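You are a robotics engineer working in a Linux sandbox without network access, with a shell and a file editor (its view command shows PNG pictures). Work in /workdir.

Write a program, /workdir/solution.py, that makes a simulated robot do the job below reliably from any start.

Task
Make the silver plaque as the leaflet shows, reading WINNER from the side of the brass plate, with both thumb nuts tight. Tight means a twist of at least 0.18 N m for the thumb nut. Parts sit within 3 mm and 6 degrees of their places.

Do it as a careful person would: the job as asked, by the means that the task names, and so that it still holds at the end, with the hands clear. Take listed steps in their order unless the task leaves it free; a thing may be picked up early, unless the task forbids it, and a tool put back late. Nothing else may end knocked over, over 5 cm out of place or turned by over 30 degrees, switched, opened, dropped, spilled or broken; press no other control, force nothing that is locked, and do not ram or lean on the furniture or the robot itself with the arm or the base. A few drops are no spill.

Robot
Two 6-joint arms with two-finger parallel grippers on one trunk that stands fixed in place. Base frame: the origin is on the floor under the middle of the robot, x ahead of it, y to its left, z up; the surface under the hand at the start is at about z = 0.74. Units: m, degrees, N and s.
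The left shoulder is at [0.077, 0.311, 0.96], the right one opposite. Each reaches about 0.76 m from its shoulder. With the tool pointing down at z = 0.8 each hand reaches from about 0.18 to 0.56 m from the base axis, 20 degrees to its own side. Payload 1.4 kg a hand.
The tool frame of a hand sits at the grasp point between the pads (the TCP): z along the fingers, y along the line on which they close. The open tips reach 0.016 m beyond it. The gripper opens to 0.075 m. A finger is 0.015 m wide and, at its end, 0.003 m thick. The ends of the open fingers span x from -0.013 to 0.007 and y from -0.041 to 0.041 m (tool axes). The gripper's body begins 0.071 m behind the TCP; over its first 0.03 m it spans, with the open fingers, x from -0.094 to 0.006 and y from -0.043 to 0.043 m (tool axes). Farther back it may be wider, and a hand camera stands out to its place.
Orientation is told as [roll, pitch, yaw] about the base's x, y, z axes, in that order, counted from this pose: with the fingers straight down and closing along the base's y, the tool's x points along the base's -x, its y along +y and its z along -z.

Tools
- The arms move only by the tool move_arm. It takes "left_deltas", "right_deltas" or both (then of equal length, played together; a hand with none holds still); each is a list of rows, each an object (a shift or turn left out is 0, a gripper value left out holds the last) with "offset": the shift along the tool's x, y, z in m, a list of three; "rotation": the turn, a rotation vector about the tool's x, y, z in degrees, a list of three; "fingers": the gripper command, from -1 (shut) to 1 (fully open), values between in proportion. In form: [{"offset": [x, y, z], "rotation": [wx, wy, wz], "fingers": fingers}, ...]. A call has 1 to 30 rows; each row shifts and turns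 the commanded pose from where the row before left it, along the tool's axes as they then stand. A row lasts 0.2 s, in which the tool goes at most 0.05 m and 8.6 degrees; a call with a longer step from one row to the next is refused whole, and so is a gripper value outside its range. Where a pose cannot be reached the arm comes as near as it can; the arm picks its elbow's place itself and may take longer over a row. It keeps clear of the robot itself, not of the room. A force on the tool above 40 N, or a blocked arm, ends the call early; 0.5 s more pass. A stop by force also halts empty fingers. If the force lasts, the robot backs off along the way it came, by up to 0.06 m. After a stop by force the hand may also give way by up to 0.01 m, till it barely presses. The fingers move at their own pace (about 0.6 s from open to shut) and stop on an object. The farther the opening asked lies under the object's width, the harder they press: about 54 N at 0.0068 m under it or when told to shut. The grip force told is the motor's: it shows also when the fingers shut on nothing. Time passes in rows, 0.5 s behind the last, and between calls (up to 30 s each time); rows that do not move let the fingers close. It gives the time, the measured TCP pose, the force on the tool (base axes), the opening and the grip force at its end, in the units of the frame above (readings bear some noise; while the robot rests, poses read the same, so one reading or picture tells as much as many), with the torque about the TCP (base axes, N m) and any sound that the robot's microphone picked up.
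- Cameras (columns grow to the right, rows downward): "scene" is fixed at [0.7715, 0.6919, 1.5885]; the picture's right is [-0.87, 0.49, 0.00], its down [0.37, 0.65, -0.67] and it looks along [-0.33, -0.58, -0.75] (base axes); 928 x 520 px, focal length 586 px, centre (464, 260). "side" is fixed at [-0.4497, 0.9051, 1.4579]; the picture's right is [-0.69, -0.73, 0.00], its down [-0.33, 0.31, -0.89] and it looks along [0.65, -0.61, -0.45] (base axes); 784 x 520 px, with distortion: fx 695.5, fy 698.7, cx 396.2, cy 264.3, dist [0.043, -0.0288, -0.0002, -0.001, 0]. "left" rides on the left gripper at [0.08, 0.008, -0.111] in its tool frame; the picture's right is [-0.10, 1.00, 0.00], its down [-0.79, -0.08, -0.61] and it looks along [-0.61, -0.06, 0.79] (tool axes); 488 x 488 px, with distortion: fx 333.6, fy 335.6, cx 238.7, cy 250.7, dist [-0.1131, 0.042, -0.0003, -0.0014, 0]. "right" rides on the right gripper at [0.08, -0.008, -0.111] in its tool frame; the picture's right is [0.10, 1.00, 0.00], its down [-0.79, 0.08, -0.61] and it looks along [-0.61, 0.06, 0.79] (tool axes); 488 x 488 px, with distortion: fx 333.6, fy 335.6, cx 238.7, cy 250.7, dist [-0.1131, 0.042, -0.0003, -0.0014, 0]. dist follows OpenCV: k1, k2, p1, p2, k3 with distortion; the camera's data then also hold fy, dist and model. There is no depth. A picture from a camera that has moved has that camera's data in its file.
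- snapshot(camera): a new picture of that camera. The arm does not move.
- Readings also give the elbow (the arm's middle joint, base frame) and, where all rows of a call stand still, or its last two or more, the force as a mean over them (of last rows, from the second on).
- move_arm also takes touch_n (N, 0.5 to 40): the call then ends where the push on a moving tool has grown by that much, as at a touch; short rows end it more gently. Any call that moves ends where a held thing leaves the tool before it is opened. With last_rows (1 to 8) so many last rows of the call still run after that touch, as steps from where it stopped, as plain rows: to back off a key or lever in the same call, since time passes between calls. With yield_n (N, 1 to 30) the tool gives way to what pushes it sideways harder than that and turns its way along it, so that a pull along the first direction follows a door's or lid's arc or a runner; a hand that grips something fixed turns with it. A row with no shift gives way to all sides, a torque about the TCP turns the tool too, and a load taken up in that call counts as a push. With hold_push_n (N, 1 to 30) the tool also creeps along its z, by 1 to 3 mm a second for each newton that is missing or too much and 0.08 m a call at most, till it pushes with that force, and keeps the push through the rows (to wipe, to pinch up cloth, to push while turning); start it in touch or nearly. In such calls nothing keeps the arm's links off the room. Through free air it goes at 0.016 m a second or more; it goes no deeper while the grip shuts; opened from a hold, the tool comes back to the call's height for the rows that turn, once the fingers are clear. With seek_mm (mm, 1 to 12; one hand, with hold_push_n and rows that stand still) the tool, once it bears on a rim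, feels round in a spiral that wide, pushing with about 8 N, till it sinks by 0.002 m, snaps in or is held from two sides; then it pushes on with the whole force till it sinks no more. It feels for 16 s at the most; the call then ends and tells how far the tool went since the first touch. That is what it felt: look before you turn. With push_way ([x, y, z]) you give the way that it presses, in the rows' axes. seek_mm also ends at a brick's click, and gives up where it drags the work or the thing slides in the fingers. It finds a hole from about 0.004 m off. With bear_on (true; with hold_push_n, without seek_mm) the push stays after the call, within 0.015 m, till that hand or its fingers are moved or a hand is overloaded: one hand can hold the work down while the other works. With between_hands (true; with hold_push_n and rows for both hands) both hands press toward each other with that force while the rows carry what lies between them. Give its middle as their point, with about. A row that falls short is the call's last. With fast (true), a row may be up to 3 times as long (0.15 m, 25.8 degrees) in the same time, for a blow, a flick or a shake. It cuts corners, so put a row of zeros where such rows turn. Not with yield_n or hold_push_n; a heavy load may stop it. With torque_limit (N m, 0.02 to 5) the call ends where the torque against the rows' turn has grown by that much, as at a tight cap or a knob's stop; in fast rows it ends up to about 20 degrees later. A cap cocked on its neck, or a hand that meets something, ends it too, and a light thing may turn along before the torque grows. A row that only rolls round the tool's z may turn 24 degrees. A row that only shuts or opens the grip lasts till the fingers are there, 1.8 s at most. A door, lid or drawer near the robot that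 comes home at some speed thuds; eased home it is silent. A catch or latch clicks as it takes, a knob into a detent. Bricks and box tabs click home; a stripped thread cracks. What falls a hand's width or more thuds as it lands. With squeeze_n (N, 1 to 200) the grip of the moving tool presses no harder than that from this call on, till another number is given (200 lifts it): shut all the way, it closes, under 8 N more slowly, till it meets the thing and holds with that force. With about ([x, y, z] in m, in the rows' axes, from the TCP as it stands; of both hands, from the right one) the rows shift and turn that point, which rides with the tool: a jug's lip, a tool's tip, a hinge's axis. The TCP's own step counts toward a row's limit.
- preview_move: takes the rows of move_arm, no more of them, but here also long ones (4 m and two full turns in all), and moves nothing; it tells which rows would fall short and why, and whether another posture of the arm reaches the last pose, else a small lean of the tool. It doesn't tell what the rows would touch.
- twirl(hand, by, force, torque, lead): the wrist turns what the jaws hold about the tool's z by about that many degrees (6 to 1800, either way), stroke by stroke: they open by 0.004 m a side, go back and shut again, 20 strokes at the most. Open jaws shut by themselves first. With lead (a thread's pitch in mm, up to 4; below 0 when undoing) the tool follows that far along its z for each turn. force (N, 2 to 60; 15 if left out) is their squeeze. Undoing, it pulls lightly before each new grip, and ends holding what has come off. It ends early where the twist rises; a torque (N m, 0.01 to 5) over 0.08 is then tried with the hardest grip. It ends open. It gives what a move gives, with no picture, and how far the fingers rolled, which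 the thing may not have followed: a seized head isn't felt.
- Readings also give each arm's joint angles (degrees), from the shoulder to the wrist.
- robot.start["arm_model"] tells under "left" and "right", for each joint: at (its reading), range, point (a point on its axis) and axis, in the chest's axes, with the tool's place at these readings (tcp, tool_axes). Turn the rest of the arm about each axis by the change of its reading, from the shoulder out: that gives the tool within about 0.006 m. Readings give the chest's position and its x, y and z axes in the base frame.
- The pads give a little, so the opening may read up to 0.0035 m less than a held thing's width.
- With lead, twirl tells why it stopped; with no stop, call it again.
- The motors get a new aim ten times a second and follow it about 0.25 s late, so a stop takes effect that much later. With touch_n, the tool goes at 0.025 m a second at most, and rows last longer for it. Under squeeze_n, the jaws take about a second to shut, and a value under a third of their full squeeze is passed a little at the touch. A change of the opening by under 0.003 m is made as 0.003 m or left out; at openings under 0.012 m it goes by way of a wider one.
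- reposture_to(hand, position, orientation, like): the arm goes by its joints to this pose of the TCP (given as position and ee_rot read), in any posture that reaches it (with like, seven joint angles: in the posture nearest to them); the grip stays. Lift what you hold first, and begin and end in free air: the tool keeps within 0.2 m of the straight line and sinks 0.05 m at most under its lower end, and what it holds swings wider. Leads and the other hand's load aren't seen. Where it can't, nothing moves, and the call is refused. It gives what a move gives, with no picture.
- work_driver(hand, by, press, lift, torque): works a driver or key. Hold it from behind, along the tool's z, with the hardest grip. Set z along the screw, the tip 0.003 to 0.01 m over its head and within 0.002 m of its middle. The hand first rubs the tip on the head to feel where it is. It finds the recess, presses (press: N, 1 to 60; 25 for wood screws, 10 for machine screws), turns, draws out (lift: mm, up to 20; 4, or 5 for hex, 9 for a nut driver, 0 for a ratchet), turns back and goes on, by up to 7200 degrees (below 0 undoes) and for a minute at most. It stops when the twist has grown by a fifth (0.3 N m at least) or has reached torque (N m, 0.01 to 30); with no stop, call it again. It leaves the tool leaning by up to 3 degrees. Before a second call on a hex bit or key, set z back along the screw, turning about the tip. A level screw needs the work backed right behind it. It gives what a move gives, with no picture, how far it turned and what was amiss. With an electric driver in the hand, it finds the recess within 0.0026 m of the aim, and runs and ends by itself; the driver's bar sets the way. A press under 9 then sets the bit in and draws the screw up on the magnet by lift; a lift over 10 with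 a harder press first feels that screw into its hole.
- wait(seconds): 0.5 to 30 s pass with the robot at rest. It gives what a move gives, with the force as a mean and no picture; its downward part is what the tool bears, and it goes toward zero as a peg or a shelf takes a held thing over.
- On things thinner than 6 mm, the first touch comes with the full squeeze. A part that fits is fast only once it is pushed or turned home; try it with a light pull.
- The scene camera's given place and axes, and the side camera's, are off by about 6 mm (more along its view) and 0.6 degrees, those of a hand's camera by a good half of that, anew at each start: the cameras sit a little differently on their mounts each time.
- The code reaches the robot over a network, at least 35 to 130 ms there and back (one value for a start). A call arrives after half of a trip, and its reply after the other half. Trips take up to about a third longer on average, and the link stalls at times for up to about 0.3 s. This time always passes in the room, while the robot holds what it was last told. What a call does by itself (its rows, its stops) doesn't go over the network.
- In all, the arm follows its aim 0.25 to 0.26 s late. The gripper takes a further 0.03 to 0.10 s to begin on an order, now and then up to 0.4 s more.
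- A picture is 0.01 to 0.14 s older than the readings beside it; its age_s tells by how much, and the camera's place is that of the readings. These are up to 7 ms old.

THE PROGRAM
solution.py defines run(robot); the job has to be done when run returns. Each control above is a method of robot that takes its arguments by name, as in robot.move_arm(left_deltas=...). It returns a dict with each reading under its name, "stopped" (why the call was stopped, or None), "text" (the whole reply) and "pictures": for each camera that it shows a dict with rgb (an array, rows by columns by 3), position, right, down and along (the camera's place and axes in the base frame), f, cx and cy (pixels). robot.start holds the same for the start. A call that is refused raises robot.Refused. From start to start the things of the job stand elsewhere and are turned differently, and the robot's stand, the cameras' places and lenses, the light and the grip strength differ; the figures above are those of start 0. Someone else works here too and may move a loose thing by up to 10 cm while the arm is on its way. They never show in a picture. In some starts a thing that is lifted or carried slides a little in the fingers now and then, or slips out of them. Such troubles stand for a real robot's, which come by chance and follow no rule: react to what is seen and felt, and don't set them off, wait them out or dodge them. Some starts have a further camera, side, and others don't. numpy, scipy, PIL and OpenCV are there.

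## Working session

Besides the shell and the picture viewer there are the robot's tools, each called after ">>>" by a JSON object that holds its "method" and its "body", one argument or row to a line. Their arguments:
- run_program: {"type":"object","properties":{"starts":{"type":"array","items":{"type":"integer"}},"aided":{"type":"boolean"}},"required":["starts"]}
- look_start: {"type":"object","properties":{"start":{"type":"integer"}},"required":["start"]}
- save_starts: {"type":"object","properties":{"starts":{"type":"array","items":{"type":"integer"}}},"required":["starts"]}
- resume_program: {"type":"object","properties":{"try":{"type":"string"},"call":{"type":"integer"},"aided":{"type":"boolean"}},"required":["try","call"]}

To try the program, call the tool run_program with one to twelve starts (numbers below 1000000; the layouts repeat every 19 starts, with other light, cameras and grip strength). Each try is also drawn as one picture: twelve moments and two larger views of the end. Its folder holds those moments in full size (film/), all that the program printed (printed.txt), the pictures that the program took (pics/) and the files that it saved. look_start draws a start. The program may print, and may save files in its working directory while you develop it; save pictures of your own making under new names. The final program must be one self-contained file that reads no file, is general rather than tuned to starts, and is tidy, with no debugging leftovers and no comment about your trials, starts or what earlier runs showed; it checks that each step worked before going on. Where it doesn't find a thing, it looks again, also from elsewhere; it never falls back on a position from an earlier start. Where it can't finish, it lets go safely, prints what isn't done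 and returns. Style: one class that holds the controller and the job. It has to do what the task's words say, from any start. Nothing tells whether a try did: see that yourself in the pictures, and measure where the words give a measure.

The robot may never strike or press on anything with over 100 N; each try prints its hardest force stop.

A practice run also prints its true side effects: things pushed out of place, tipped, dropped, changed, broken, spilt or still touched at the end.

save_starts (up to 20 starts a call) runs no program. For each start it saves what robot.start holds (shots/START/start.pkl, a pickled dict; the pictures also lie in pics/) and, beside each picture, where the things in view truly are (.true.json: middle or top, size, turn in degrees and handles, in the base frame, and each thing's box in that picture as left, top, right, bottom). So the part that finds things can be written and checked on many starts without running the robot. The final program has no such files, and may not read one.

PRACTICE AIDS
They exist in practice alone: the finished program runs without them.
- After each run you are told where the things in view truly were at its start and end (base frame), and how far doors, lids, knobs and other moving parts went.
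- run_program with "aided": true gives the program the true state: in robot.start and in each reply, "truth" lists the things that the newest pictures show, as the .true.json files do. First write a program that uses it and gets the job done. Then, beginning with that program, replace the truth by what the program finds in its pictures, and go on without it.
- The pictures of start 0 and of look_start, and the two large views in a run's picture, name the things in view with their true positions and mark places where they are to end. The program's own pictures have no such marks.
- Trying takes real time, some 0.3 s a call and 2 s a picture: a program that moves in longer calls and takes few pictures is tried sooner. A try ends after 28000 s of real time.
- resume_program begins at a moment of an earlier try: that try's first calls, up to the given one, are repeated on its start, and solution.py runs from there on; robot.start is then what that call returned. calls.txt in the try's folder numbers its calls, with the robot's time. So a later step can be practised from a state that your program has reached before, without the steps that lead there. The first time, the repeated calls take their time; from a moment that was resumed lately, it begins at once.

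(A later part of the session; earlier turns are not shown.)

>>> {"method": "run_program", "body": {
  "starts": [17,8,10,23]
}}

```text
start 17: the program ran to its end; ended at 65 s after 31 calls; force stops 0; side effects: none; picture: runs/008_start17/film.png
truly, at the start (base frame, m): backing strip middle [0.458, 0.115, 0.765], turned -90.0 degrees; window strip middle [0.37, 0.115, 0.765], turned -90.0 degrees; star tile middle [0.51, -0.135, 0.759], turned -90.0 degrees; letter w tile middle [0.37, 0.365, 0.759], turned 0.0 degrees; letter i tile middle [0.362, -0.186, 0.759], turned 120.0 degrees; letter n tile middle [0.428, 0.498, 0.753], turned -107.0 degrees; letter n tile middle [0.625, -0.123, 0.759], turned 12.0 degrees; letter e tile middle [0.482, 0.482, 0.757], turned 123.0 degrees; letter r tile middle [0.621, 0.356, 0.759], turned -102.0 degrees; star tile middle [0.54, -0.229, 0.759], turned 124.0 degrees; thumb nut middle [0.662, 0.487, 0.752], turned 51.0 degrees; thumb nut middle [0.413, -0.21, 0.76], turned -55.0 degrees; strip rest middle [0.415, 0.115, 0.755], turned -90.0 degrees; letter l tile middle [0.44, 0.365, 0.759], turned -90.0 degrees; plaque base middle [0.572, 0.115, 0.775], turned -90.0 degrees; plaque project board middle [0.59, 0.115, 0.744], turned -90.0 degrees
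truly, at the end (base frame, m): backing strip middle [0.458, 0.115, 0.765], turned -90.0 degrees; window strip middle [0.37, 0.115, 0.765], turned -90.0 degrees; star tile middle [0.51, -0.135, 0.759], turned -90.0 degrees; letter w tile middle [0.37, 0.365, 0.759], turned 0.0 degrees; letter i tile middle [0.362, -0.186, 0.759], turned 120.0 degrees; letter n tile middle [0.428, 0.498, 0.753], turned -107.0 degrees; letter n tile middle [0.625, -0.123, 0.759], turned 12.0 degrees; letter e tile middle [0.482, 0.482, 0.757], turned 123.0 degrees; letter r tile middle [0.621, 0.356, 0.759], turned -102.0 degrees; star tile middle [0.54, -0.229, 0.759], turned 124.0 degrees; thumb nut middle [0.662, 0.487, 0.752], turned 51.0 degrees; thumb nut middle [0.413, -0.21, 0.76], turned -55.0 degrees; letter l tile middle [0.44, 0.365, 0.759], turned -90.0 degrees; letter t tile middle [0.37, -0.135, 0.759], turned 180.0 degrees; yellow t-shirt middle [0.67, -0.525, 0.762], its own corners (two of the hem, then the upper outer ends) [[0.619, -0.548, 0.743], [0.674, -0.519, 0.742], [0.702, -0.587, 0.741], [0.626, -0.41, 0.741]], the middle of its top edge [0.715, -0.49, 0.742], 22% lying open; plaque base middle [0.572, 0.115, 0.775], turned -90.0 degrees
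[17 t=36 real=28] calibrated [415.5  90.1 749. ]
left [ 3.7  1.4 -0.9 -1.3  0.3 -4.1] [0.26, 0.72, 0.52, 0.31, 0.43, 0.48]
right [-4.3  0.7  1.9  1.2  0.5  1.4] [0.19, 0.77, 0.65, 0.44, 0.44, 0.4]
[31 t=65 real=51] CHECKPOINT survey
   L 1 None [458.6 335.8 759.4] yaw -94 tilt 0
   E 2 None [509.2 449.  755.9] yaw 119 tilt 28
   W 4 None [389.1 340.7 759.8] yaw -4 tilt 1
   nut 5 None [687.2 444.9 753.8] yaw 97 tilt 65
   R 6 None [638.6 314.7 759.5] yaw -105 tilt 1
   I 7 None [ 343.7 -209.3  760.3] yaw -64 tilt 1
   T 8 None [ 355.  -159.4  760.6] yaw 176 tilt 1
   star 9 None [ 518.1 -264.2  759.9] yaw 120 tilt 1
   nut 10 None [ 393.  -236.4  763.7] yaw 3 tilt 0
   N 11 None [ 609.7 -165.2  760. ] yaw 8 tilt 1
   star 12 None [ 494.8 -168.6  759.7] yaw 146 tilt 1
[31 t=65 real=51] END

start 8: the program ran to its end; ended at 64 s after 31 calls; force stops 0; side effects: none; picture: runs/008_start8/film.png
truly, at the start (base frame, m): backing strip middle [0.558, 0.015, 0.765], turned -90.0 degrees; window strip middle [0.47, 0.015, 0.765], turned -90.0 degrees; star tile middle [0.744, -0.245, 0.759], turned -58.0 degrees; letter w tile middle [0.47, 0.265, 0.759], turned 0.0 degrees; letter i tile middle [0.429, -0.287, 0.759], turned -65.0 degrees; letter n tile middle [0.505, 0.35, 0.759], turned -167.0 degrees; letter n tile middle [0.517, -0.215, 0.759], turned -176.0 degrees; letter e tile middle [0.759, 0.266, 0.759], turned 117.0 degrees; letter r tile middle [0.559, 0.322, 0.759], turned 58.0 degrees; star tile middle [0.544, -0.332, 0.759], turned 115.0 degrees; thumb nut middle [0.684, 0.39, 0.752], turned 173.0 degrees; thumb nut middle [0.491, -0.337, 0.76], turned 86.0 degrees; letter t tile middle [0.47, -0.235, 0.759], turned -180.0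 degrees; strip rest middle [0.515, 0.015, 0.755], turned -90.0 degrees; letter l tile middle [0.54, 0.265, 0.759], turned -90.0 degrees
truly, at the end (base frame, m): backing strip middle [0.558, 0.015, 0.765], turned -90.0 degrees; window strip middle [0.47, 0.015, 0.765], turned -90.0 degrees; star tile middle [0.744, -0.245, 0.759], turned -58.0 degrees; letter w tile middle [0.47, 0.265, 0.759], turned 0.0 degrees; letter i tile middle [0.429, -0.287, 0.759], turned -65.0 degrees; letter n tile middle [0.505, 0.35, 0.759], turned -167.0 degrees; letter n tile middle [0.517, -0.215, 0.759], turned -176.0 degrees; letter e tile middle [0.759, 0.266, 0.759], turned 117.0 degrees; letter r tile middle [0.559, 0.322, 0.759], turned 58.0 degrees; star tile middle [0.544, -0.332, 0.759], turned 115.0 degrees; thumb nut middle [0.684, 0.39, 0.752], turned 173.0 degrees; thumb nut middle [0.491, -0.337, 0.76], turned 86.0 degrees; letter t tile middle [0.47, -0.235, 0.759], turned -180.0 degrees; plaque base middle [0.672, 0.015, 0.775], turned -90.0 degrees; plaque project board middle [0.69, 0.015, 0.744], turned -90.0 degrees; yellow t-shirt middle [0.77, -0.625, 0.762], its own corners (two of the hem, then the upper outer ends) [[0.72, -0.648, 0.743], [0.774, -0.619, 0.742], [0.803, -0.687, 0.741], [0.726, -0.51, 0.741]], the middle of its top edge [0.815, -0.59, 0.742], 22% lying open
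[17 t=36 real=27] calibrated [503.1  20.7 749. ]
left [-0.2  2.1 -1.8  0.4 -1.3  1.7] [0.3, 0.74, 0.62, 0.44, 0.48, 0.41]
right [ 1.7 -1.6  1.   1.   2.5  0.6] [0.25, 0.7, 0.6, 0.44, 0.44, 0.47]
[31 t=64 real=51] CHECKPOINT survey
   N 1 None [489.9 354.5 759.8] yaw -166 tilt 0
   L 2 None [525.8 269.8 759.3] yaw -89 tilt 0
   W 3 None [456.  269.1 759.5] yaw 1 tilt 0
   R 4 None [544.2 327.1 759.2] yaw 59 tilt 0
   E 6 None [744.6 273.5 759.4] yaw 118 tilt 1
   I 8 None [ 421.2 -282.9  759.8] yaw -65 tilt 0
   T 9 None [ 461.5 -230.8  759.5] yaw -180 tilt 0
   star 10 None [ 536.4 -326.7  759.3] yaw -64 tilt 1
   nut 11 None [ 483.5 -332.1  763.8] yaw 8 tilt 0
   star 12 None [ 734.6 -238.1  759.5] yaw -57 tilt 0
[31 t=64 real=51] END

start 10: the program ran to its end; ended at 64 s after 31 calls; force stops 0; side effects: none; picture: runs/008_start10/film.png
truly, at the start (base frame, m): backing strip middle [0.458, 0.165, 0.765], turned -90.0 degrees; window strip middle [0.37, 0.165, 0.765], turned -90.0 degrees; star tile middle [0.524, -0.084, 0.759], turned 73.0 degrees; letter w tile middle [0.37, 0.415, 0.759], turned 0.0 degrees; letter i tile middle [0.599, -0.116, 0.759], turned 171.0 degrees; letter n tile middle [0.396, 0.485, 0.759], turned 76.0 degrees; letter n tile middle [0.416, -0.082, 0.759], turned -78.0 degrees; letter e tile middle [0.605, 0.505, 0.759], turned 8.0 degrees; letter r tile middle [0.493, 0.398, 0.759], turned -61.0 degrees; star tile middle [0.538, -0.143, 0.759], turned -28.0 degrees; thumb nut middle [0.611, 0.403, 0.76], turned 143.0 degrees; thumb nut middle [0.399, -0.237, 0.751], turned 67.0 degrees; letter t tile middle [0.37, -0.085, 0.759], turned 180.0 degrees; strip rest middle [0.415, 0.165, 0.755], turned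 -90.0 degrees; letter l tile middle [0.44, 0.415, 0.759], turned -90.0 degrees; plaque base middle [0.572, 0.165, 0.775], turned -90.0 degrees
truly, at the end (base frame, m): backing strip middle [0.458, 0.165, 0.765], turned -90.0 degrees; window strip middle [0.37, 0.165, 0.765], turned -90.0 degrees; star tile middle [0.524, -0.084, 0.759], turned 73.0 degrees; letter w tile middle [0.37, 0.415, 0.759], turned 0.0 degrees; letter i tile middle [0.599, -0.116, 0.759], turned 171.0 degrees; letter n tile middle [0.396, 0.485, 0.759], turned 76.0 degrees; letter n tile middle [0.416, -0.082, 0.759], turned -78.0 degrees; letter e tile middle [0.605, 0.505, 0.759], turned 8.0 degrees; letter r tile middle [0.493, 0.398, 0.759], turned -61.0 degrees; star tile middle [0.538, -0.143, 0.759], turned -28.0 degrees; thumb nut middle [0.611, 0.403, 0.76], turned 143.0 degrees; thumb nut middle [0.399, -0.237, 0.751], turned 67.0 degrees; letter l tile middle [0.44, 0.415, 0.759], turned -90.0 degrees; letter t tile middle [0.37, -0.085, 0.759], turned 180.0 degrees; yellow t-shirt middle [0.67, -0.475, 0.762], its own corners (two of the hem, then the upper outer ends) [[0.619, -0.498, 0.743], [0.674, -0.469, 0.742], [0.702, -0.537, 0.741], [0.626, -0.36, 0.741]], the middle of its top edge [0.715, -0.44, 0.742], 22% lying open; plaque base middle [0.572, 0.165, 0.775], turned -90.0 degrees
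[17 t=34 real=27] calibrated [429.3 181.1 749. ]
left [-2.2  0.8  0.8  1.5 -1.7  2.7] [0.25, 0.59, 0.52, 0.53, 0.6, 0.42]
right [ 0.9  2.8 -1.4 -2.5  1.9 -1.2] [0.29, 0.7, 0.57, 0.38, 0.54, 0.43]
[31 t=64 real=50] CHECKPOINT survey
   W 1 None [375.4 429.2 759.4] yaw 1 tilt 1
   L 2 None [445.4 431.2 758.9] yaw -88 tilt 1
   N 3 None [399.4 499.9 759.3] yaw -102 tilt 1
   R 4 None [498.9 415.6 759. ] yaw -59 tilt 1
   nut 5 None [616.7 424.1 762.8] yaw -13 tilt 1
   E 6 None [607.6 525.9 759.2] yaw 10 tilt 0
   T 7 None [388.7 -70.7 759.9] yaw -178 tilt 0
   N 8 None [434.4 -66.5 759.8] yaw 104 tilt 1
   star 9 None [542.2 -65.6 759.6] yaw -105 tilt 1
   star 10 None [ 557.7 -124.2  759.4] yaw -147 tilt 1
   I 11 None [617.7 -95.5 759.5] yaw 173 tilt 1
   nut 12 None [ 422.4 -221.7  747.5] yaw -158 tilt 180
[31 t=64 real=50] END

start 23: the program ran to its end; ended at 65 s after 31 calls; force stops 0; side effects: none; picture: runs/008_start23/film.png
truly, at the start (base frame, m): backing strip middle [0.458, 0.165, 0.765], turned -90.0 degrees; window strip middle [0.37, 0.165, 0.765], turned -90.0 degrees; star tile middle [0.455, -0.092, 0.759], turned 180.0 degrees; letter w tile middle [0.37, 0.415, 0.759], turned 0.0 degrees; letter i tile middle [0.335, -0.164, 0.759], turned 31.0 degrees; letter n tile middle [0.322, 0.381, 0.759], turned -5.0 degrees; letter n tile middle [0.599, -0.071, 0.759], turned -115.0 degrees; letter e tile middle [0.464, 0.478, 0.759], turned 50.0 degrees; letter r tile middle [0.586, 0.503, 0.759], turned -61.0 degrees; star tile middle [0.445, -0.143, 0.759], turned -8.0 degrees; thumb nut middle [0.397, 0.54, 0.752], turned 44.0 degrees; thumb nut middle [0.656, -0.147, 0.76], turned 140.0 degrees; strip rest middle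 [0.415, 0.165, 0.755], turned -90.0 degrees; letter l tile middle [0.44, 0.415, 0.759], turned -90.0 degrees; plaque base middle [0.572, 0.165, 0.775], turned -90.0 degrees; plaque project board middle [0.59, 0.165, 0.744], turned -90.0 degrees
truly, at the end (base frame, m): backing strip middle [0.458, 0.165, 0.765], turned -90.0 degrees; window strip middle [0.37, 0.165, 0.765], turned -90.0 degrees; star tile middle [0.455, -0.092, 0.759], turned 180.0 degrees; letter w tile middle [0.37, 0.415, 0.759], turned 0.0 degrees; letter i tile middle [0.335, -0.164, 0.759], turned 31.0 degrees; letter n tile middle [0.322, 0.381, 0.759], turned -5.0 degrees; letter n tile middle [0.599, -0.071, 0.759], turned -115.0 degrees; letter e tile middle [0.464, 0.478, 0.759], turned 50.0 degrees; letter r tile middle [0.586, 0.503, 0.759], turned -61.0 degrees; star tile middle [0.445, -0.143, 0.759], turned -8.0 degrees; thumb nut middle [0.397, 0.54, 0.752], turned 44.0 degrees; thumb nut middle [0.656, -0.147, 0.76], turned 140.0 degrees; letter l tile middle [0.44, 0.415, 0.759], turned -90.0 degrees; letter t tile middle [0.37, -0.085, 0.759], turned -180.0 degrees; yellow t-shirt middle [0.67, -0.475, 0.762], its own corners (two of the hem, then the upper outer ends) [[0.619, -0.498, 0.743], [0.674, -0.469, 0.742], [0.702, -0.537, 0.741], [0.626, -0.36, 0.741]], the middle of its top edge [0.715, -0.44, 0.742], 22% lying open; strip rest middle [0.415, 0.165, 0.755], turned -90.0 degrees
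[17 t=35 real=26] calibrated [411.5 166.7 749. ]
left [-1.6 -0.2 -0.1 -2.8 -1.4  2.5] [0.21, 0.66, 0.58, 0.49, 0.51, 0.39]
right [ 0.9  1.5 -0.6 -1.4  0.3 -3.1] [0.28, 0.61, 0.56, 0.43, 0.51, 0.42]
[31 t=65 real=50] CHECKPOINT survey
   W 1 None [361.4 415.4 759.9] yaw 1 tilt 1
   L 2 None [431.5 416.7 759.2] yaw -89 tilt 1
   N 3 None [314.4 380.5 759.8] yaw 176 tilt 1
   E 4 None [454.1 480.2 759.2] yaw 51 tilt 1
   R 5 None [575.3 507.7 759.6] yaw -59 tilt 1
   nut 6 None [385.7 543.3 752.9] yaw 83 tilt 76
   I 7 None [ 339.1 -165.2  759.8] yaw 32 tilt 1
   T 8 None [372.2 -85.7 759.7] yaw -179 tilt 1
   star 9 None [ 448.5 -141.8  759.7] yaw -7 tilt 1
   star 10 None [457.4 -90.6 759.4] yaw -119 tilt 0
   N 11 None [600.9 -66.4 759.4] yaw -114 tilt 1
   nut 12 None [ 659.5 -141.   763.3] yaw -1 tilt 1
[31 t=65 real=50] END
```

```bash
cd /workdir; ls; wc -l src/*.py dev/*.py; cat src/a_head.py; cat solution.py
```

```text
dev
pics
runs
shots
solution.py
src
start0
tmp
   159 src/a_head.py
   117 src/b_shapes.py
   257 src/c_core.py
   181 src/d_vision.py
   178 src/e_find.py
   259 src/f_move.py
  1151 dev/core.py
   110 dev/edge.py
    11 dev/err.py
    41 dev/err2.py
    19 dev/fake.py
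    24 dev/fitall.py
    17 dev/geo.py
    55 dev/h.py
    49 dev/kin.py
    55 dev/lib.py
    18 dev/mont.py
    25 dev/off.py
    15 dev/vis.py
  2741 total
"""Builds the silver WINNER plaque.

The hand cameras track the parts by their edges. One Kalman filter holds the
poses of all parts together with the errors of both arms, so that the arms are
calibrated as they work. The base is lifted onto the strip rest, where the
hands reach it from straight above, and is carried home when it is finished.

Shapes are written in millimetres and degrees; poses are 4x4 matrices in metres.
A part's x runs the way that the plaque is read, its y up the letters.
"""
from itertools import product
from types import SimpleNamespace

import cv2
import numpy as np
from scipy.spatial import ConvexHull

MM, DEG = 1e-3, np.pi / 180
HANDS = ('left', 'right')
JOINTS = [0, 1, 3, 4, 5, 6]
UPRIGHT = np.array([0, 0, 0, 0, 90 * DEG, 0])
DOWN = np.diag([-1.0, 1, -1, 1])
TABLE = 0.74
OPEN = 75
LAG = np.array([0.2, 0.8, 0.7, 0.5, 0.5, 0.5]) * DEG
STUD, PITCH, STRIP = 168, 35, 8
RED, SILVER, BLUE, INK, BRASS, WOOD, ANY = range(7)


def shift(x=0, y=0, z=0):
    """A translation by millimetres."""
    pose = np.eye(4)
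    pose[:3, 3] = x * MM, y * MM, z * MM
    return pose


def step(six):
    """The pose of a translation (m) and a rotation vector (rad)."""
    pose = np.eye(4)
    pose[:3, :3] = cv2.Rodrigues(np.array(six[3:], float))[0]
    pose[:3, 3] = six[:3]
    return pose


def turn(axis, degrees):
    """A rotation about 'x', 'y' or 'z'."""
    return step(np.eye(6)[3 + 'xyz'.index(axis)] * degrees * DEG)


def inv(pose):
    return np.linalg.inv(pose)


def gap(start, end):
    """The six numbers for which start @ step(six) is end."""
    pose = inv(start) @ end
    return np.r_[pose[:3, 3], cv2.Rodrigues(pose[:3, :3].copy())[0].ravel()]


def adjoint(pose):
    """Maps a small step of a frame to that of a frame fixed to it at pose."""
    matrix = np.zeros((6, 6))
    matrix[:3, :3] = matrix[3:, 3:] = pose[:3, :3].T
    matrix[:3, 3:] = pose[:3, :3].T @ np.cross(np.eye(3), pose[:3, 3]).T
    return matrix


def spread(millimetres, degrees):
    """Standard deviations of a pose; each argument is one number or three."""
    return np.r_[np.ones(3) * millimetres * MM, np.ones(3) * degrees * DEG]


def turned(sigma, pose):
    """The covariance, in a pose's own axes, of deviations along its parent's axes."""
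    axes = np.kron(np.eye(2), pose[:3, :3])
    return axes.T * sigma ** 2 @ axes


def carry(pose, points):
    return points @ np.swapaxes(pose[..., :3, :3], -1, -2) + pose[..., None, :3, 3]


def unit(vectors):
    return vectors / (np.linalg.norm(vectors, axis=-1, keepdims=True) + 1e-12)


def tilt_of(pose):
    """The angle in degrees between a pose's z and that of its parent."""
    return np.arccos(np.clip(pose[..., 2, 2], -1, 1)) / DEG


def lookup(image, pixels):
    """The image's values at an array of pixel positions."""
    pixels = np.asarray(pixels, np.float32)
    rows = pixels.reshape(-1, pixels.shape[-2], 2)
    values = cv2.remap(image, rows, None, cv2.INTER_LINEAR, borderMode=cv2.BORDER_REPLICATE)
    return values.reshape(pixels.shape[:-1] + image.shape[2:])


def oblong(length, width, x=0, y=0, radius=0):
    corners = np.array([[1, -1], [1, 1], [-1, 1], [-1, -1]]) * [length / 2 - radius, width / 2 - radius]
    if radius:
        angles = (np.arange(4)[:, None] + np.linspace(-1, 0, 4)) * np.pi / 2
        corners = corners[:, None] + radius * np.stack([np.cos(angles), np.sin(angles)], -1)
    return corners.reshape(-1, 2) + [x, y]


def circle(radius, x=0, sides=16):
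    """A polygon whose sides touch the circle."""
    angles = np.arange(sides) * 2 * np.pi / sides
    return radius / np.cos(np.pi / sides) * np.c_[np.cos(angles), np.sin(angles)] + [x, 0]


def edge(start, end, colour, spacing=3, seen=(0, 0, 0), unseen=(0, 0, 0), radius=0):
    """Samples of a straight edge that has the colour on its left.

    A row holds point, direction, the normal of a face that has to be seen, that of
    one that has to be unseen, the radius to which the edge is rounded, and colour.
    """
    start, end = np.array(start, float), np.array(end, float)
    count = max(1, round(np.linalg.norm(end - start) / spacing))
    return np.array([[*(start + (end - start) * (k + 0.5) / count) * MM, *unit(end - start),
                      *seen, *unseen, radius * MM, colour] for k in range(count)])


def rim(outline, z, colour, spacing=3, hole=False, facing=1, radius=0):
    """Samples round a level face; a rounded rim shows only against what is behind it."""
    points = np.c_[outline, np.full(len(outline), z)][::-facing if hole else facing]
    return np.vstack([
        edge(a, b, colour, spacing, (0, 0, facing), np.cross(unit(b - a), (0, 0, bool(radius))), radius)
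        for a, b in zip(points, np.roll(points, -1, 0))])


def barrel(x, radius, bottom, top, colour):
    """Samples of both outlines of an upright cylinder."""
    ends = [(x, 0, bottom), (x, 0, top)]
    return np.vstack([edge(*ends[::way], colour, 2, radius=radius) for way in (1, -1)])


def solid(corners):
    """The convex hull of the corners, as ten planes with outward normals."""
    planes = np.unique(ConvexHull(np.array(corners) * MM).equations.round(6), axis=0)
    return np.vstack([planes, np.tile([0, 0, 0, -1.0], (10 - len(planes), 1))])


def prism(outline, bottom, top):
    return solid([(x, y, z) for x, y in outline for z in (bottom, top)])


def cloud(outline, bottom, top, count=1):
    """Points round the lower and upper face of a prism."""
    ring = np.vstack([np.linspace(a, b, count, endpoint=False) for a, b in zip(outline, np.roll(outline, -1, 0))])
    return np.array([(x, y, z) for x, y in ring for z in (bottom, top)]) * MM


def model(edges=(), solids=(), **more):
    return SimpleNamespace(edges=np.vstack([np.zeros((0, 14)), *edges]),
                           solids=np.array(solids).reshape(-1, 10, 4), **more)

import sys; sys.path.insert(0,'/workdir/dev')
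from h import *
def run(robot):
    m=Dev(robot,500)
    try:
        m.calibrate();m.say('calibrated',m.where('bench')[:3,3]/MM)
        for h in HANDS: print(h,m.errors[m.arms[h].slots][:6]/DEG,(m.arms[h].lag/DEG).round(2).tolist())
        m.survey();m.check('survey');m.report()
    except Exception: traceback.print_exc(file=sys.stdout)
    m.finish()
```

```bash
cd /workdir; cat src/b_shapes.py
```

```text
STROKES = {
    'W': [[(-9, 10), (-4.5, -10), (0, 4), (4.5, -10), (9, 10)]],
    'I': [[(0, -10), (0, 10)], [(-4, 10), (4, 10)], [(-4, -10), (4, -10)]],
    'N': [[(-7, -10), (-7, 10), (7, -10), (7, 10)]],
    'E': [[(7, 10), (-6, 10), (-6, -10), (7, -10)], [(-6, 0), (4, 0)]],
    'R': [[(-6.5, -10), (-6.5, 10), (3, 10), (6.5, 7.5), (6.5, 2.5), (3, 0), (-6.5, 0)], [(0.5, 0), (7, -10)]],
    'T': [[(-8, 10), (8, 10)], [(0, 10), (0, -10)]],
    'L': [[(-6, 10), (-6, -10), (7, -10)]],
    'star': [],
}
TILE_GRID = np.array(list(product(np.linspace(-11, 11, 19), np.linspace(-13, 13, 23), [20]))) * MM
# Height, rear edge, front edge and thickness of a finger, from its tip to its root.
FINGER = np.array([(16, -7.5, 3, 2.5), (7, -14, 7, 4.2), (-12, -25, 8.5, 7.5), (-51, -49, 11.5, 24),
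                   (-71, -55, 12, 24)])
PALM = [(oblong(106, 112, -41), -111, -69), (oblong(84, 84, -44.5), -200, -111), (oblong(34, 40, 88), -135, -103)]


def grip_pose(yaw, tilt):
    """The tool's pose with the fingertips at the origin; at zero they point down and close along y."""
    return turn('z', yaw) @ turn('y', -tilt) @ DOWN @ shift(2.3, 0, -16)


def grasps(widths, height):
    """Grasps all round a small part, for its width at each yaw."""
    cases = np.array([(yaw, tilt, width) for yaw, width in widths.items() for tilt in range(-180, 180, 10)])
    poses = [turn('z', yaw) @ shift(5 * np.sin(tilt * DEG), 0, height + 3 * abs(np.sin(tilt * DEG)))
             @ grip_pose(0, tilt) for yaw, tilt, _ in cases]
    return SimpleNamespace(poses=np.array(poses), tilts=cases[:, 1], widths=cases[:, 2])


def tile_model(kind):
    """A blue tile with a raised sign, and the sign's pattern on TILE_GRID."""
    image = np.zeros((400, 400), np.uint8)
    for stroke in STROKES[kind]:
        cv2.polylines(image, [np.int32(np.round(np.array(stroke) * 10 + 200))], False, 1, 42)
    if kind == 'star':
        points = circle(1, sides=12)[:, ::-1] * np.tile([[12.4], [6]], (6, 1))
        cv2.fillPoly(image, [np.int32(np.round(points * 10 + 200))], 1)
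    edges = [rim(oblong(26, 30), 16, BLUE, 2.5)]
    for contour in cv2.findContours(image, cv2.RETR_LIST, cv2.CHAIN_APPROX_NONE)[0]:
        outline = cv2.approxPolyDP(contour, 1.5, True)[::-1, 0] / 10 - 20
        edges.append(rim(outline, 20, INK, 2.5))
    pattern = lookup(cv2.GaussianBlur(np.float32(image), (0, 0), 7), TILE_GRID[:, :2] / MM * 10 + 200)
    return model(edges, [prism(oblong(26, 30), 0, 16), prism(oblong(21, 24), 16, 20)],
                 points=cloud(oblong(26, 30), 0, 16), middle=np.array([0, 0, 10 * MM]), rests=[np.eye(4)],
                 pattern=unit(pattern - pattern.mean()), squeeze=20,
                 grasps=grasps({0: 30, 90: 26, 180: 30, 270: 26}, 7.5))


def strip_model(length, width, colour, windows):
    edges = [rim(oblong(length, width, radius=5), STRIP, colour, 7)]
    edges += [rim(circle(4.35, x), STRIP, colour, hole=True) for x in (-STUD, STUD)]
    edges += [rim(oblong(27, 31, (k - 3.5) * PITCH), STRIP, colour, 7, hole=True) for k in range(windows)]
    points = [cloud(oblong(span, width), 0, STRIP) for span in np.linspace(length / 12, length, 12)]
    return model(edges, [prism(oblong(length, width), 0, STRIP)], points=np.vstack(points), width=width, squeeze=40)


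def base_model():
    """The origin lies on the wood, midway between the studs."""
    edges = [rim(oblong(381.4, 91.6, y=-14), -4, WOOD, 7, radius=4), rim(oblong(114.4, 22.2, y=-47), 0.7, BRASS, 5)]
    edges += [barrel(x, 3.8, 2, 24, BRASS) for x in (-STUD, STUD)]
    solids = [prism(oblong(390, 100, y=-14), -24, 0)] + [prism(circle(4, x, 8), 0, 28) for x in (-STUD, STUD)]
    return model(edges, solids)


def nut_model():
    edges = [rim(circle(13.7, sides=24), 22, ANY), rim(circle(4.2), 22, ANY, hole=True),
             rim(circle(13.7, sides=24), 10, ANY, facing=-1), rim(circle(9), 0, ANY, facing=-1),
             rim(circle(4.2), 0, ANY, hole=True, facing=-1),
             rim(circle(13.7, sides=24), 10, ANY), rim(circle(9), 0, ANY),
             rim(circle(13.7, sides=24), 22, ANY, facing=-1),
             barrel(0, 13.7, 11, 21, ANY), barrel(0, 9, 1, 9, ANY)]
    return model(edges, [prism(circle(12.8, sides=8), 10, 22), prism(circle(8.4, sides=8), 0, 10)],
                 points=np.vstack([cloud(circle(13.6, sides=12), 10, 22), cloud(circle(9, sides=12), 0, 10)]),
                 middle=np.array([0, 0, 14 * MM]), rests=[np.eye(4), turn('y', 90)], squeeze=30,
                 grasps=grasps(dict.fromkeys(range(0, 360, 30), 27), 11))


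def finger_points(side, heights, count=2):
    sections = [[np.interp(-z, -FINGER[:, 0], column) for column in FINGER.T] for z in heights]
    return np.array([(x, side * y, z) for z, rear, front, thick in sections
                     for x in np.linspace(rear, front, count) for y in (0, thick)])


def jaws_model():
    """The outlines of the open fingers as the hand's own camera sees them."""
    edges = []
    for side in (-1, 1):
        line = [(-39, 0, -35), (-25, 0, -12), (-14, 0, 7), (-7.5, 0, 16), (3, 0, 16),
                (3, 1.9, 16), (3.3, 3, 14.5), (6, 4.2, 7), (6, 7.5, -12), (6, 17, -35)]
        line = (np.array(line) + [0, OPEN / 2, 0]) * [1, side, 1]
        edges += [edge(a, b, ANY, 2) for a, b in zip(line, line[1:])]
    return model(edges)


FINGER_POINTS = finger_points(1, (16, 11, 6, 0, -8, -18, -32, -51), 5) * MM
PALM_POINTS = np.vstack([cloud(*part, 4) for part in PALM])
TILE_TURNS = np.array(
    [turn('z', yaw) for yaw in range(0, 360, 8)]
    + [turn('z', way) @ turn('x', 24) @ turn('z', yaw) for way in range(0, 360, 45) for yaw in range(0, 360, 10)]
    + [turn('z', way) @ turn('x', 90) @ turn('z', yaw) for way in range(0, 360, 12) for yaw in range(0, 360, 90)])
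NUT_TURNS = np.array([np.eye(4), turn('y', 180)]
                     + [turn('z', way) @ turn('y', tilt) for way in range(0, 360, 24) for tilt in (65, 90)])
SLACK = spread(0.5, 0.12)
EDGE_BLOOM = np.array([0.2, 0.27, 0, 0.2, 0, 0, 0])
MODELS = {kind: tile_model(kind) for kind in STROKES}
MODELS.update(
    nut=nut_model(), base=base_model(), jaws=jaws_model(), camera=model(),
    backing=strip_model(376, 58, RED, 0), window=strip_model(368, 50, SILVER, 8),
    rest=model(solids=[prism(bar, 0, 12) for bar in (oblong(12, 150, -147), oblong(12, 150, 147), oblong(294, 12))]),
    mat=model(solids=[prism(oblong(720, 560, y=175), -9, 0), prism(oblong(1800, 800, y=280), -40, -9)]),
    leaflet=model(solids=[solid([(x, y, z) for x in (-212, 212) for y, z in ((252, 0), (445, 268), (460, 0))])]),
    palm=model(solids=[prism(*part) for part in PALM[:2]]), guard=model(solids=[prism(oblong(230, 130), -290, -65)]))
MODELS.update({f'finger {side}': model(solids=[solid(finger_points(side, FINGER[k:k + 2, 0])) for k in range(4)])
               for side in (-1, 1)})
```

```bash
cd /workdir; cat src/c_core.py
```

```text
class PlaqueMaker:
    """The controller and the job."""

    def __init__(self, robot):
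        self.robot = robot
        self.state = robot.start
        self.random = np.random.default_rng(0)
        self.errors, self.cov = np.zeros(0), np.zeros((0, 0))
        self.arms, self.things, self.spare, self.found = {}, {}, [], 0
        for hand in HANDS:
            self.model_arm(hand)

    # ------------------------------------------------------------------ arms

    def model_arm(self, hand):
        """Sets up an arm's geometry, its unknown errors and what rides on its hand."""
        start = self.robot.start
        data = start['arm_model'][hand]
        chest, home = np.eye(4), np.eye(4)
        chest[:3] = np.array([*start['chest axes'], start['chest position']]).T
        home[:3] = np.array([*data['tool_axes'], data['tcp']]).T
        home = step(gap(np.eye(4), chest @ home))
        sigma = np.r_[np.full(6, 2.5 * DEG), np.array([0, 0.1, 0.15, 0.7, 1, 0.5]) * DEG, np.full(6, 0.08 * DEG),
                      spread(8, 0.7), SLACK]
        arm = self.arms[hand] = SimpleNamespace(
            home=home, zero=np.array(data['at'])[JOINTS] * DEG, limits=np.array(data['range'])[JOINTS] * DEG,
            points=carry(chest, np.array(data['point'])[JOINTS]),
            axes=unit(np.array(data['axis'])[JOINTS] @ chest[:3, :3].T),
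            slots=self.allot(sigma), lag=LAG.copy(), side=1 if hand == 'left' else -1)
        tool, axes, points = self.chain(hand, UPRIGHT)
        wrist = np.r_[points[5, :2], points[4, 2]]
        upper, fore = points[2] - points[1], points[3] - points[2]
        arm.shape = SimpleNamespace(
            foot=np.r_[points[0, :2], points[1, 2]], shoulder=points[1, 0] - points[0, 0],
            upper=np.hypot(*upper[::2]), fore=np.hypot(*fore[::2]), bend=np.arctan2(*fore[::2]),
            link=wrist[2] - points[3, 2], wrist=inv(tool) @ np.r_[wrist, 1], sense=np.sign(axes.sum(1)))
        arm.q = arm.looked = self.read_joints(hand)
        arm.aim = arm.q.copy()
        picture = start['pictures'][hand]
        camera = np.eye(4)
        camera[:3] = np.array([picture[key] for key in ('right', 'down', 'along', 'position')]).T
        mount = step(gap(self.read_pose(hand), camera))
        self.add(f'{hand} camera', 'camera', hand, mount, spread(3.5, 0.4))
        for kind in ('palm', 'guard', 'jaws', 'finger -1', 'finger 1'):
            self.add(f'{hand} {kind}', kind, hand, np.eye(4), np.zeros(6))
        self.take_readings(hand)

    def read_pose(self, hand):
        roll, pitch, yaw = self.state[f'{hand}_ee_rot']
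        pose = turn('z', yaw) @ turn('y', pitch) @ turn('x', roll) @ DOWN
        pose[:3, 3] = self.state[f'{hand}_position']
        return pose

    def read_joints(self, hand):
        """The joint readings, refined by the finer reading of the tool's pose."""
        q = np.array(self.state[f'{hand}_joint angles'])[JOINTS] * DEG
        return self.solve(lambda angles: self.nominal(hand, angles), self.read_pose(hand), q)[0]

    def take_readings(self, hand):
        arm = self.arms[hand]
        arm.q = self.read_joints(hand)
        arm.push = np.tanh((arm.aim - arm.q) / (0.1 * DEG))
        arm.opening = self.state[f'{hand}_gripper_width'] / MM
        arm.tool = None
        for side in (-1, 1):
            self.things[f'{hand} finger {side}'].local = shift(y=side * arm.opening / 2)

    def chain(self, hand, q):
        """The tool's pose and the joints' axes and points at these angles."""
        arm = self.arms[hand]
        pose, axes, points = np.eye(4), np.zeros((6, 3)), np.zeros((6, 3))
        for k in range(6):
            axes[k] = pose[:3, :3] @ arm.axes[k]
            points[k] = pose[:3, :3] @ arm.points[k] + pose[:3, 3]
            joint = np.eye(4)
            joint[:3, :3] = cv2.Rodrigues(arm.axes[k] * (q[k] - arm.zero[k]))[0]
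            joint[:3, 3] = arm.points[k] - joint[:3, :3] @ arm.points[k]
            pose = pose @ joint
        return pose @ arm.home, axes, points

    def nominal(self, hand, q):
        """The tool's pose as the robot reckons it, and its Jacobian in the tool's axes."""
        pose, axes, points = self.chain(hand, q)
        return pose, np.c_[np.cross(axes, pose[:3, 3] - points) @ pose[:3, :3], axes @ pose[:3, :3]].T

    def actual(self, hand, q, push=0):
        """The tool's true pose, with its Jacobian by the arm's errors.

        These are, six of each: the joints' offsets, their sag under the arm's weight,
        their backlash, the misplacement of the arm's foot, and a slack that fades.
        """
        arm = self.arms[hand]
        offset, sag, backlash, foot, slack = self.errors[arm.slots].reshape(5, 6)
        pose, axes, points = self.chain(hand, q)
        centres = np.array([(points[1] + points[2]) / 2, (points[2] + points[3]) / 2, points[3], points[4],
                            (pose @ [-0.04, 0, -0.1, 1])[:3]])
        weights = np.triu(np.ones((6, 5)), -1) * [15, 10, 4.5, 4, 7.5]
        levers = weights @ centres - weights.sum(1)[:, None] * points
        load = axes[:, 1] * levers[:, 0] - axes[:, 0] * levers[:, 1]
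        pose, jacobian = self.nominal(hand, q + offset + sag * load + backlash * push)
        stand = step(np.r_[arm.shape.foot, 0, 0, 0])
        reach = inv(stand) @ pose
        return (stand @ step(foot) @ reach @ step(slack),
                np.c_[jacobian, jacobian * load, jacobian * push, adjoint(reach), np.eye(6)])

    @staticmethod
    def solve(forward, target, q):
        """The angles near q at which forward gives the target, and what is left of the gap."""
        scale = np.array([1, 1, 1, 0.3, 0.3, 0.3])
        for _ in range(20):
            pose, jacobian = forward(q)
            error, jacobian = gap(pose, target) * scale, jacobian[:, :6] * scale[:, None]
            if np.abs(error).max() < 2e-5:
                break
            change = np.linalg.solve(jacobian.T @ jacobian + 2e-5 * np.eye(6), jacobian.T @ error)
            q = q + change * min(1, 0.3 / np.abs(change).max())
        return q, np.linalg.norm(error)

    def postures(self, hand, poses):
        """Rough angles for an array of true tool poses, and a cost that is infinite out of reach."""
        arm = self.arms[hand]
        shape = arm.shape
        offset, _, _, foot, _ = self.errors[arm.slots].reshape(5, 6)
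        poses = inv(step(np.r_[shape.foot, 0, 0, 0]) @ step(foot)) @ poses
        wrist = (poses @ shape.wrist)[..., :3]
        bearing = np.arctan2(wrist[..., 1], wrist[..., 0])
        cos, sin = np.cos(bearing)[..., None], np.sin(bearing)[..., None]
        ahead = poses[..., 0, :3] * cos + poses[..., 1, :3] * sin
        across = poses[..., 1, :3] * cos - poses[..., 0, :3] * sin
        pitch = np.arctan2(ahead[..., 2], poses[..., 2, 2]) % (2 * np.pi)
        out = np.hypot(wrist[..., 0], wrist[..., 1]) - shape.shoulder - shape.link * np.sin(pitch)
        up = wrist[..., 2] - shape.link * np.cos(pitch)
        span = np.hypot(out, up)
        elbow = np.arccos(np.clip((span ** 2 - shape.upper ** 2 - shape.fore ** 2)
                                  / (2 * shape.upper * shape.fore), -1, 1))
        shoulder = np.arctan2(out, up) - np.arctan2(shape.fore * np.sin(elbow),
                                                    shape.upper + shape.fore * np.cos(elbow))
        q = np.stack([bearing, shoulder, elbow - shape.bend, pitch - shoulder - elbow + shape.bend,
                      -np.arcsin(np.clip(across[..., 2], -1, 1)), np.arctan2(across[..., 0], across[..., 1])], -1)
        q = q * shape.sense + UPRIGHT - offset
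        room = np.minimum(q - arm.limits[:, 0], arm.limits[:, 1] - q).min(-1) / DEG
        spare = (shape.upper + shape.fore - span) / MM
        cost = np.exp(-np.maximum(room, 0) / 8) + 2 * np.exp(-np.maximum(spare, 0) / 18) \
            + 0.5 * (q[..., 4] - np.pi / 2) ** 2
        return q, np.where((room > 4) & (spare > 5) & (span > 0.16) & (out > 0.08), cost, np.inf)

    def angles(self, hand, pose, push=0):
        """The joint readings at which the tool truly has this pose, or the nearest that can be had."""
        arm = self.arms[hand]
        q = self.postures(hand, pose)[0]
        q[2] = max(q[2], 5 * DEG - arm.shape.bend)
        q = self.solve(lambda angles: self.actual(hand, angles, push), pose, q)[0]
        return self.bounded(hand, q)

    def bounded(self, hand, q):
        arm = self.arms[hand]
        lower = arm.limits[:, 0] + 0.5 * DEG
        lower[2] = 8 * DEG - arm.shape.bend
        return np.clip(q, lower, arm.limits[:, 1] - 0.5 * DEG)

    # ------------------------------------------------------------- estimator

    def allot(self, sigma):
        """Room in the filter for further unknowns."""
        size = len(self.errors)
        self.errors = np.pad(self.errors, (0, len(sigma)))
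        self.cov = np.pad(self.cov, (0, len(sigma))) + np.diag(np.pad(sigma, (size, 0)) ** 2)
        return slice(size, size + len(sigma))

    def add(self, name, kind, parent, local, sigma):
        slots = self.spare.pop() if self.spare else self.allot(np.zeros(6))
        self.things[name] = SimpleNamespace(kind=kind, model=MODELS[kind], slots=slots)
        self.attach(name, parent, sigma, local)

    def forget(self, name):
        self.spare.append(self.things.pop(name).slots)

    def attach(self, name, parent, sigma, local=None):
        """Lets a thing ride on a new parent, forgetting what tied it to the rest."""
        thing = self.things[name]
        thing.local = inv(self.where(parent)) @ self.where(name) if local is None else local
        thing.parent = parent
        self.cov[thing.slots, :] = self.cov[:, thing.slots] = 0
        self.loosen(name, sigma)

    def loosen(self, name, sigma):
        """Adds doubt to a thing's pose, given along its parent's axes."""
        thing = self.things[name]
        self.cov[thing.slots, thing.slots] += turned(sigma, thing.local)

    def tool(self, hand):
        arm = self.arms[hand]
        if arm.tool is None:
            arm.tool = self.actual(hand, arm.q, arm.push)
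        return arm.tool

    def where(self, name):
        """The pose of a thing or of a hand's tool in the base frame."""
        if name is None:
            return np.eye(4)
        if name in HANDS:
            return self.tool(name)[0]
        return self.where(self.things[name].parent) @ self.things[name].local

    def sensitivity(self, name):
        """How a pose changes, in its own axes, with the filter's unknowns."""
        jacobian = np.zeros((6, len(self.errors)))
        if name in HANDS:
            jacobian[:, self.arms[name].slots] = self.tool(name)[1]
        elif name is not None:
            thing = self.things[name]
            jacobian = adjoint(thing.local) @ self.sensitivity(thing.parent)
            jacobian[:, thing.slots] += np.eye(6)
        return jacobian

    def relative(self, origin, name):
        """A thing's pose in another's frame, with its Jacobian."""
        pose = inv(self.where(origin)) @ self.where(name)
        return pose, self.sensitivity(name) - adjoint(pose) @ self.sensitivity(origin)

    def update(self, jacobian, information, pull):
        """Takes in a measurement of a pose, given in information form."""
        shared = self.cov @ jacobian.T
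        gain = shared @ np.linalg.inv(np.eye(6) + information @ jacobian @ shared)
        self.cov -= gain @ information @ shared.T
        self.cov = (self.cov + self.cov.T) / 2
        change = gain @ pull
        for arm in self.arms.values():
            self.errors[arm.slots] += change[arm.slots]
            arm.tool = None
        for thing in self.things.values():
            thing.local = thing.local @ step(change[thing.slots])

    def fade_slack(self, hand):
        """What was learnt about an arm's slack holds only near where it was learnt."""
        arm = self.arms[hand]
        keep = np.exp(-np.sqrt(np.abs(arm.q - arm.looked).max() / (25 * DEG)))
        slots = slice(arm.slots.stop - 6, arm.slots.stop)
        self.errors[slots] *= keep
        self.cov[slots, :] *= keep
        self.cov[:, slots] *= keep
        self.cov[slots, slots] += np.diag(SLACK ** 2) * (1 - keep ** 2)
        arm.looked, arm.tool = arm.q, None

    def root(self, name):
        """The hand that a thing rides on, if any."""
        while name in self.things:
            name = self.things[name].parent
        return name

    def planes(self, names, origin=None):
        """The solids of these things, as planes in the frame of origin."""
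        frame = self.where(origin)
        return np.concatenate([np.zeros((0, 10, 4))] + [
            self.things[name].model.solids @ (inv(self.where(name)) @ frame) for name in names])
```

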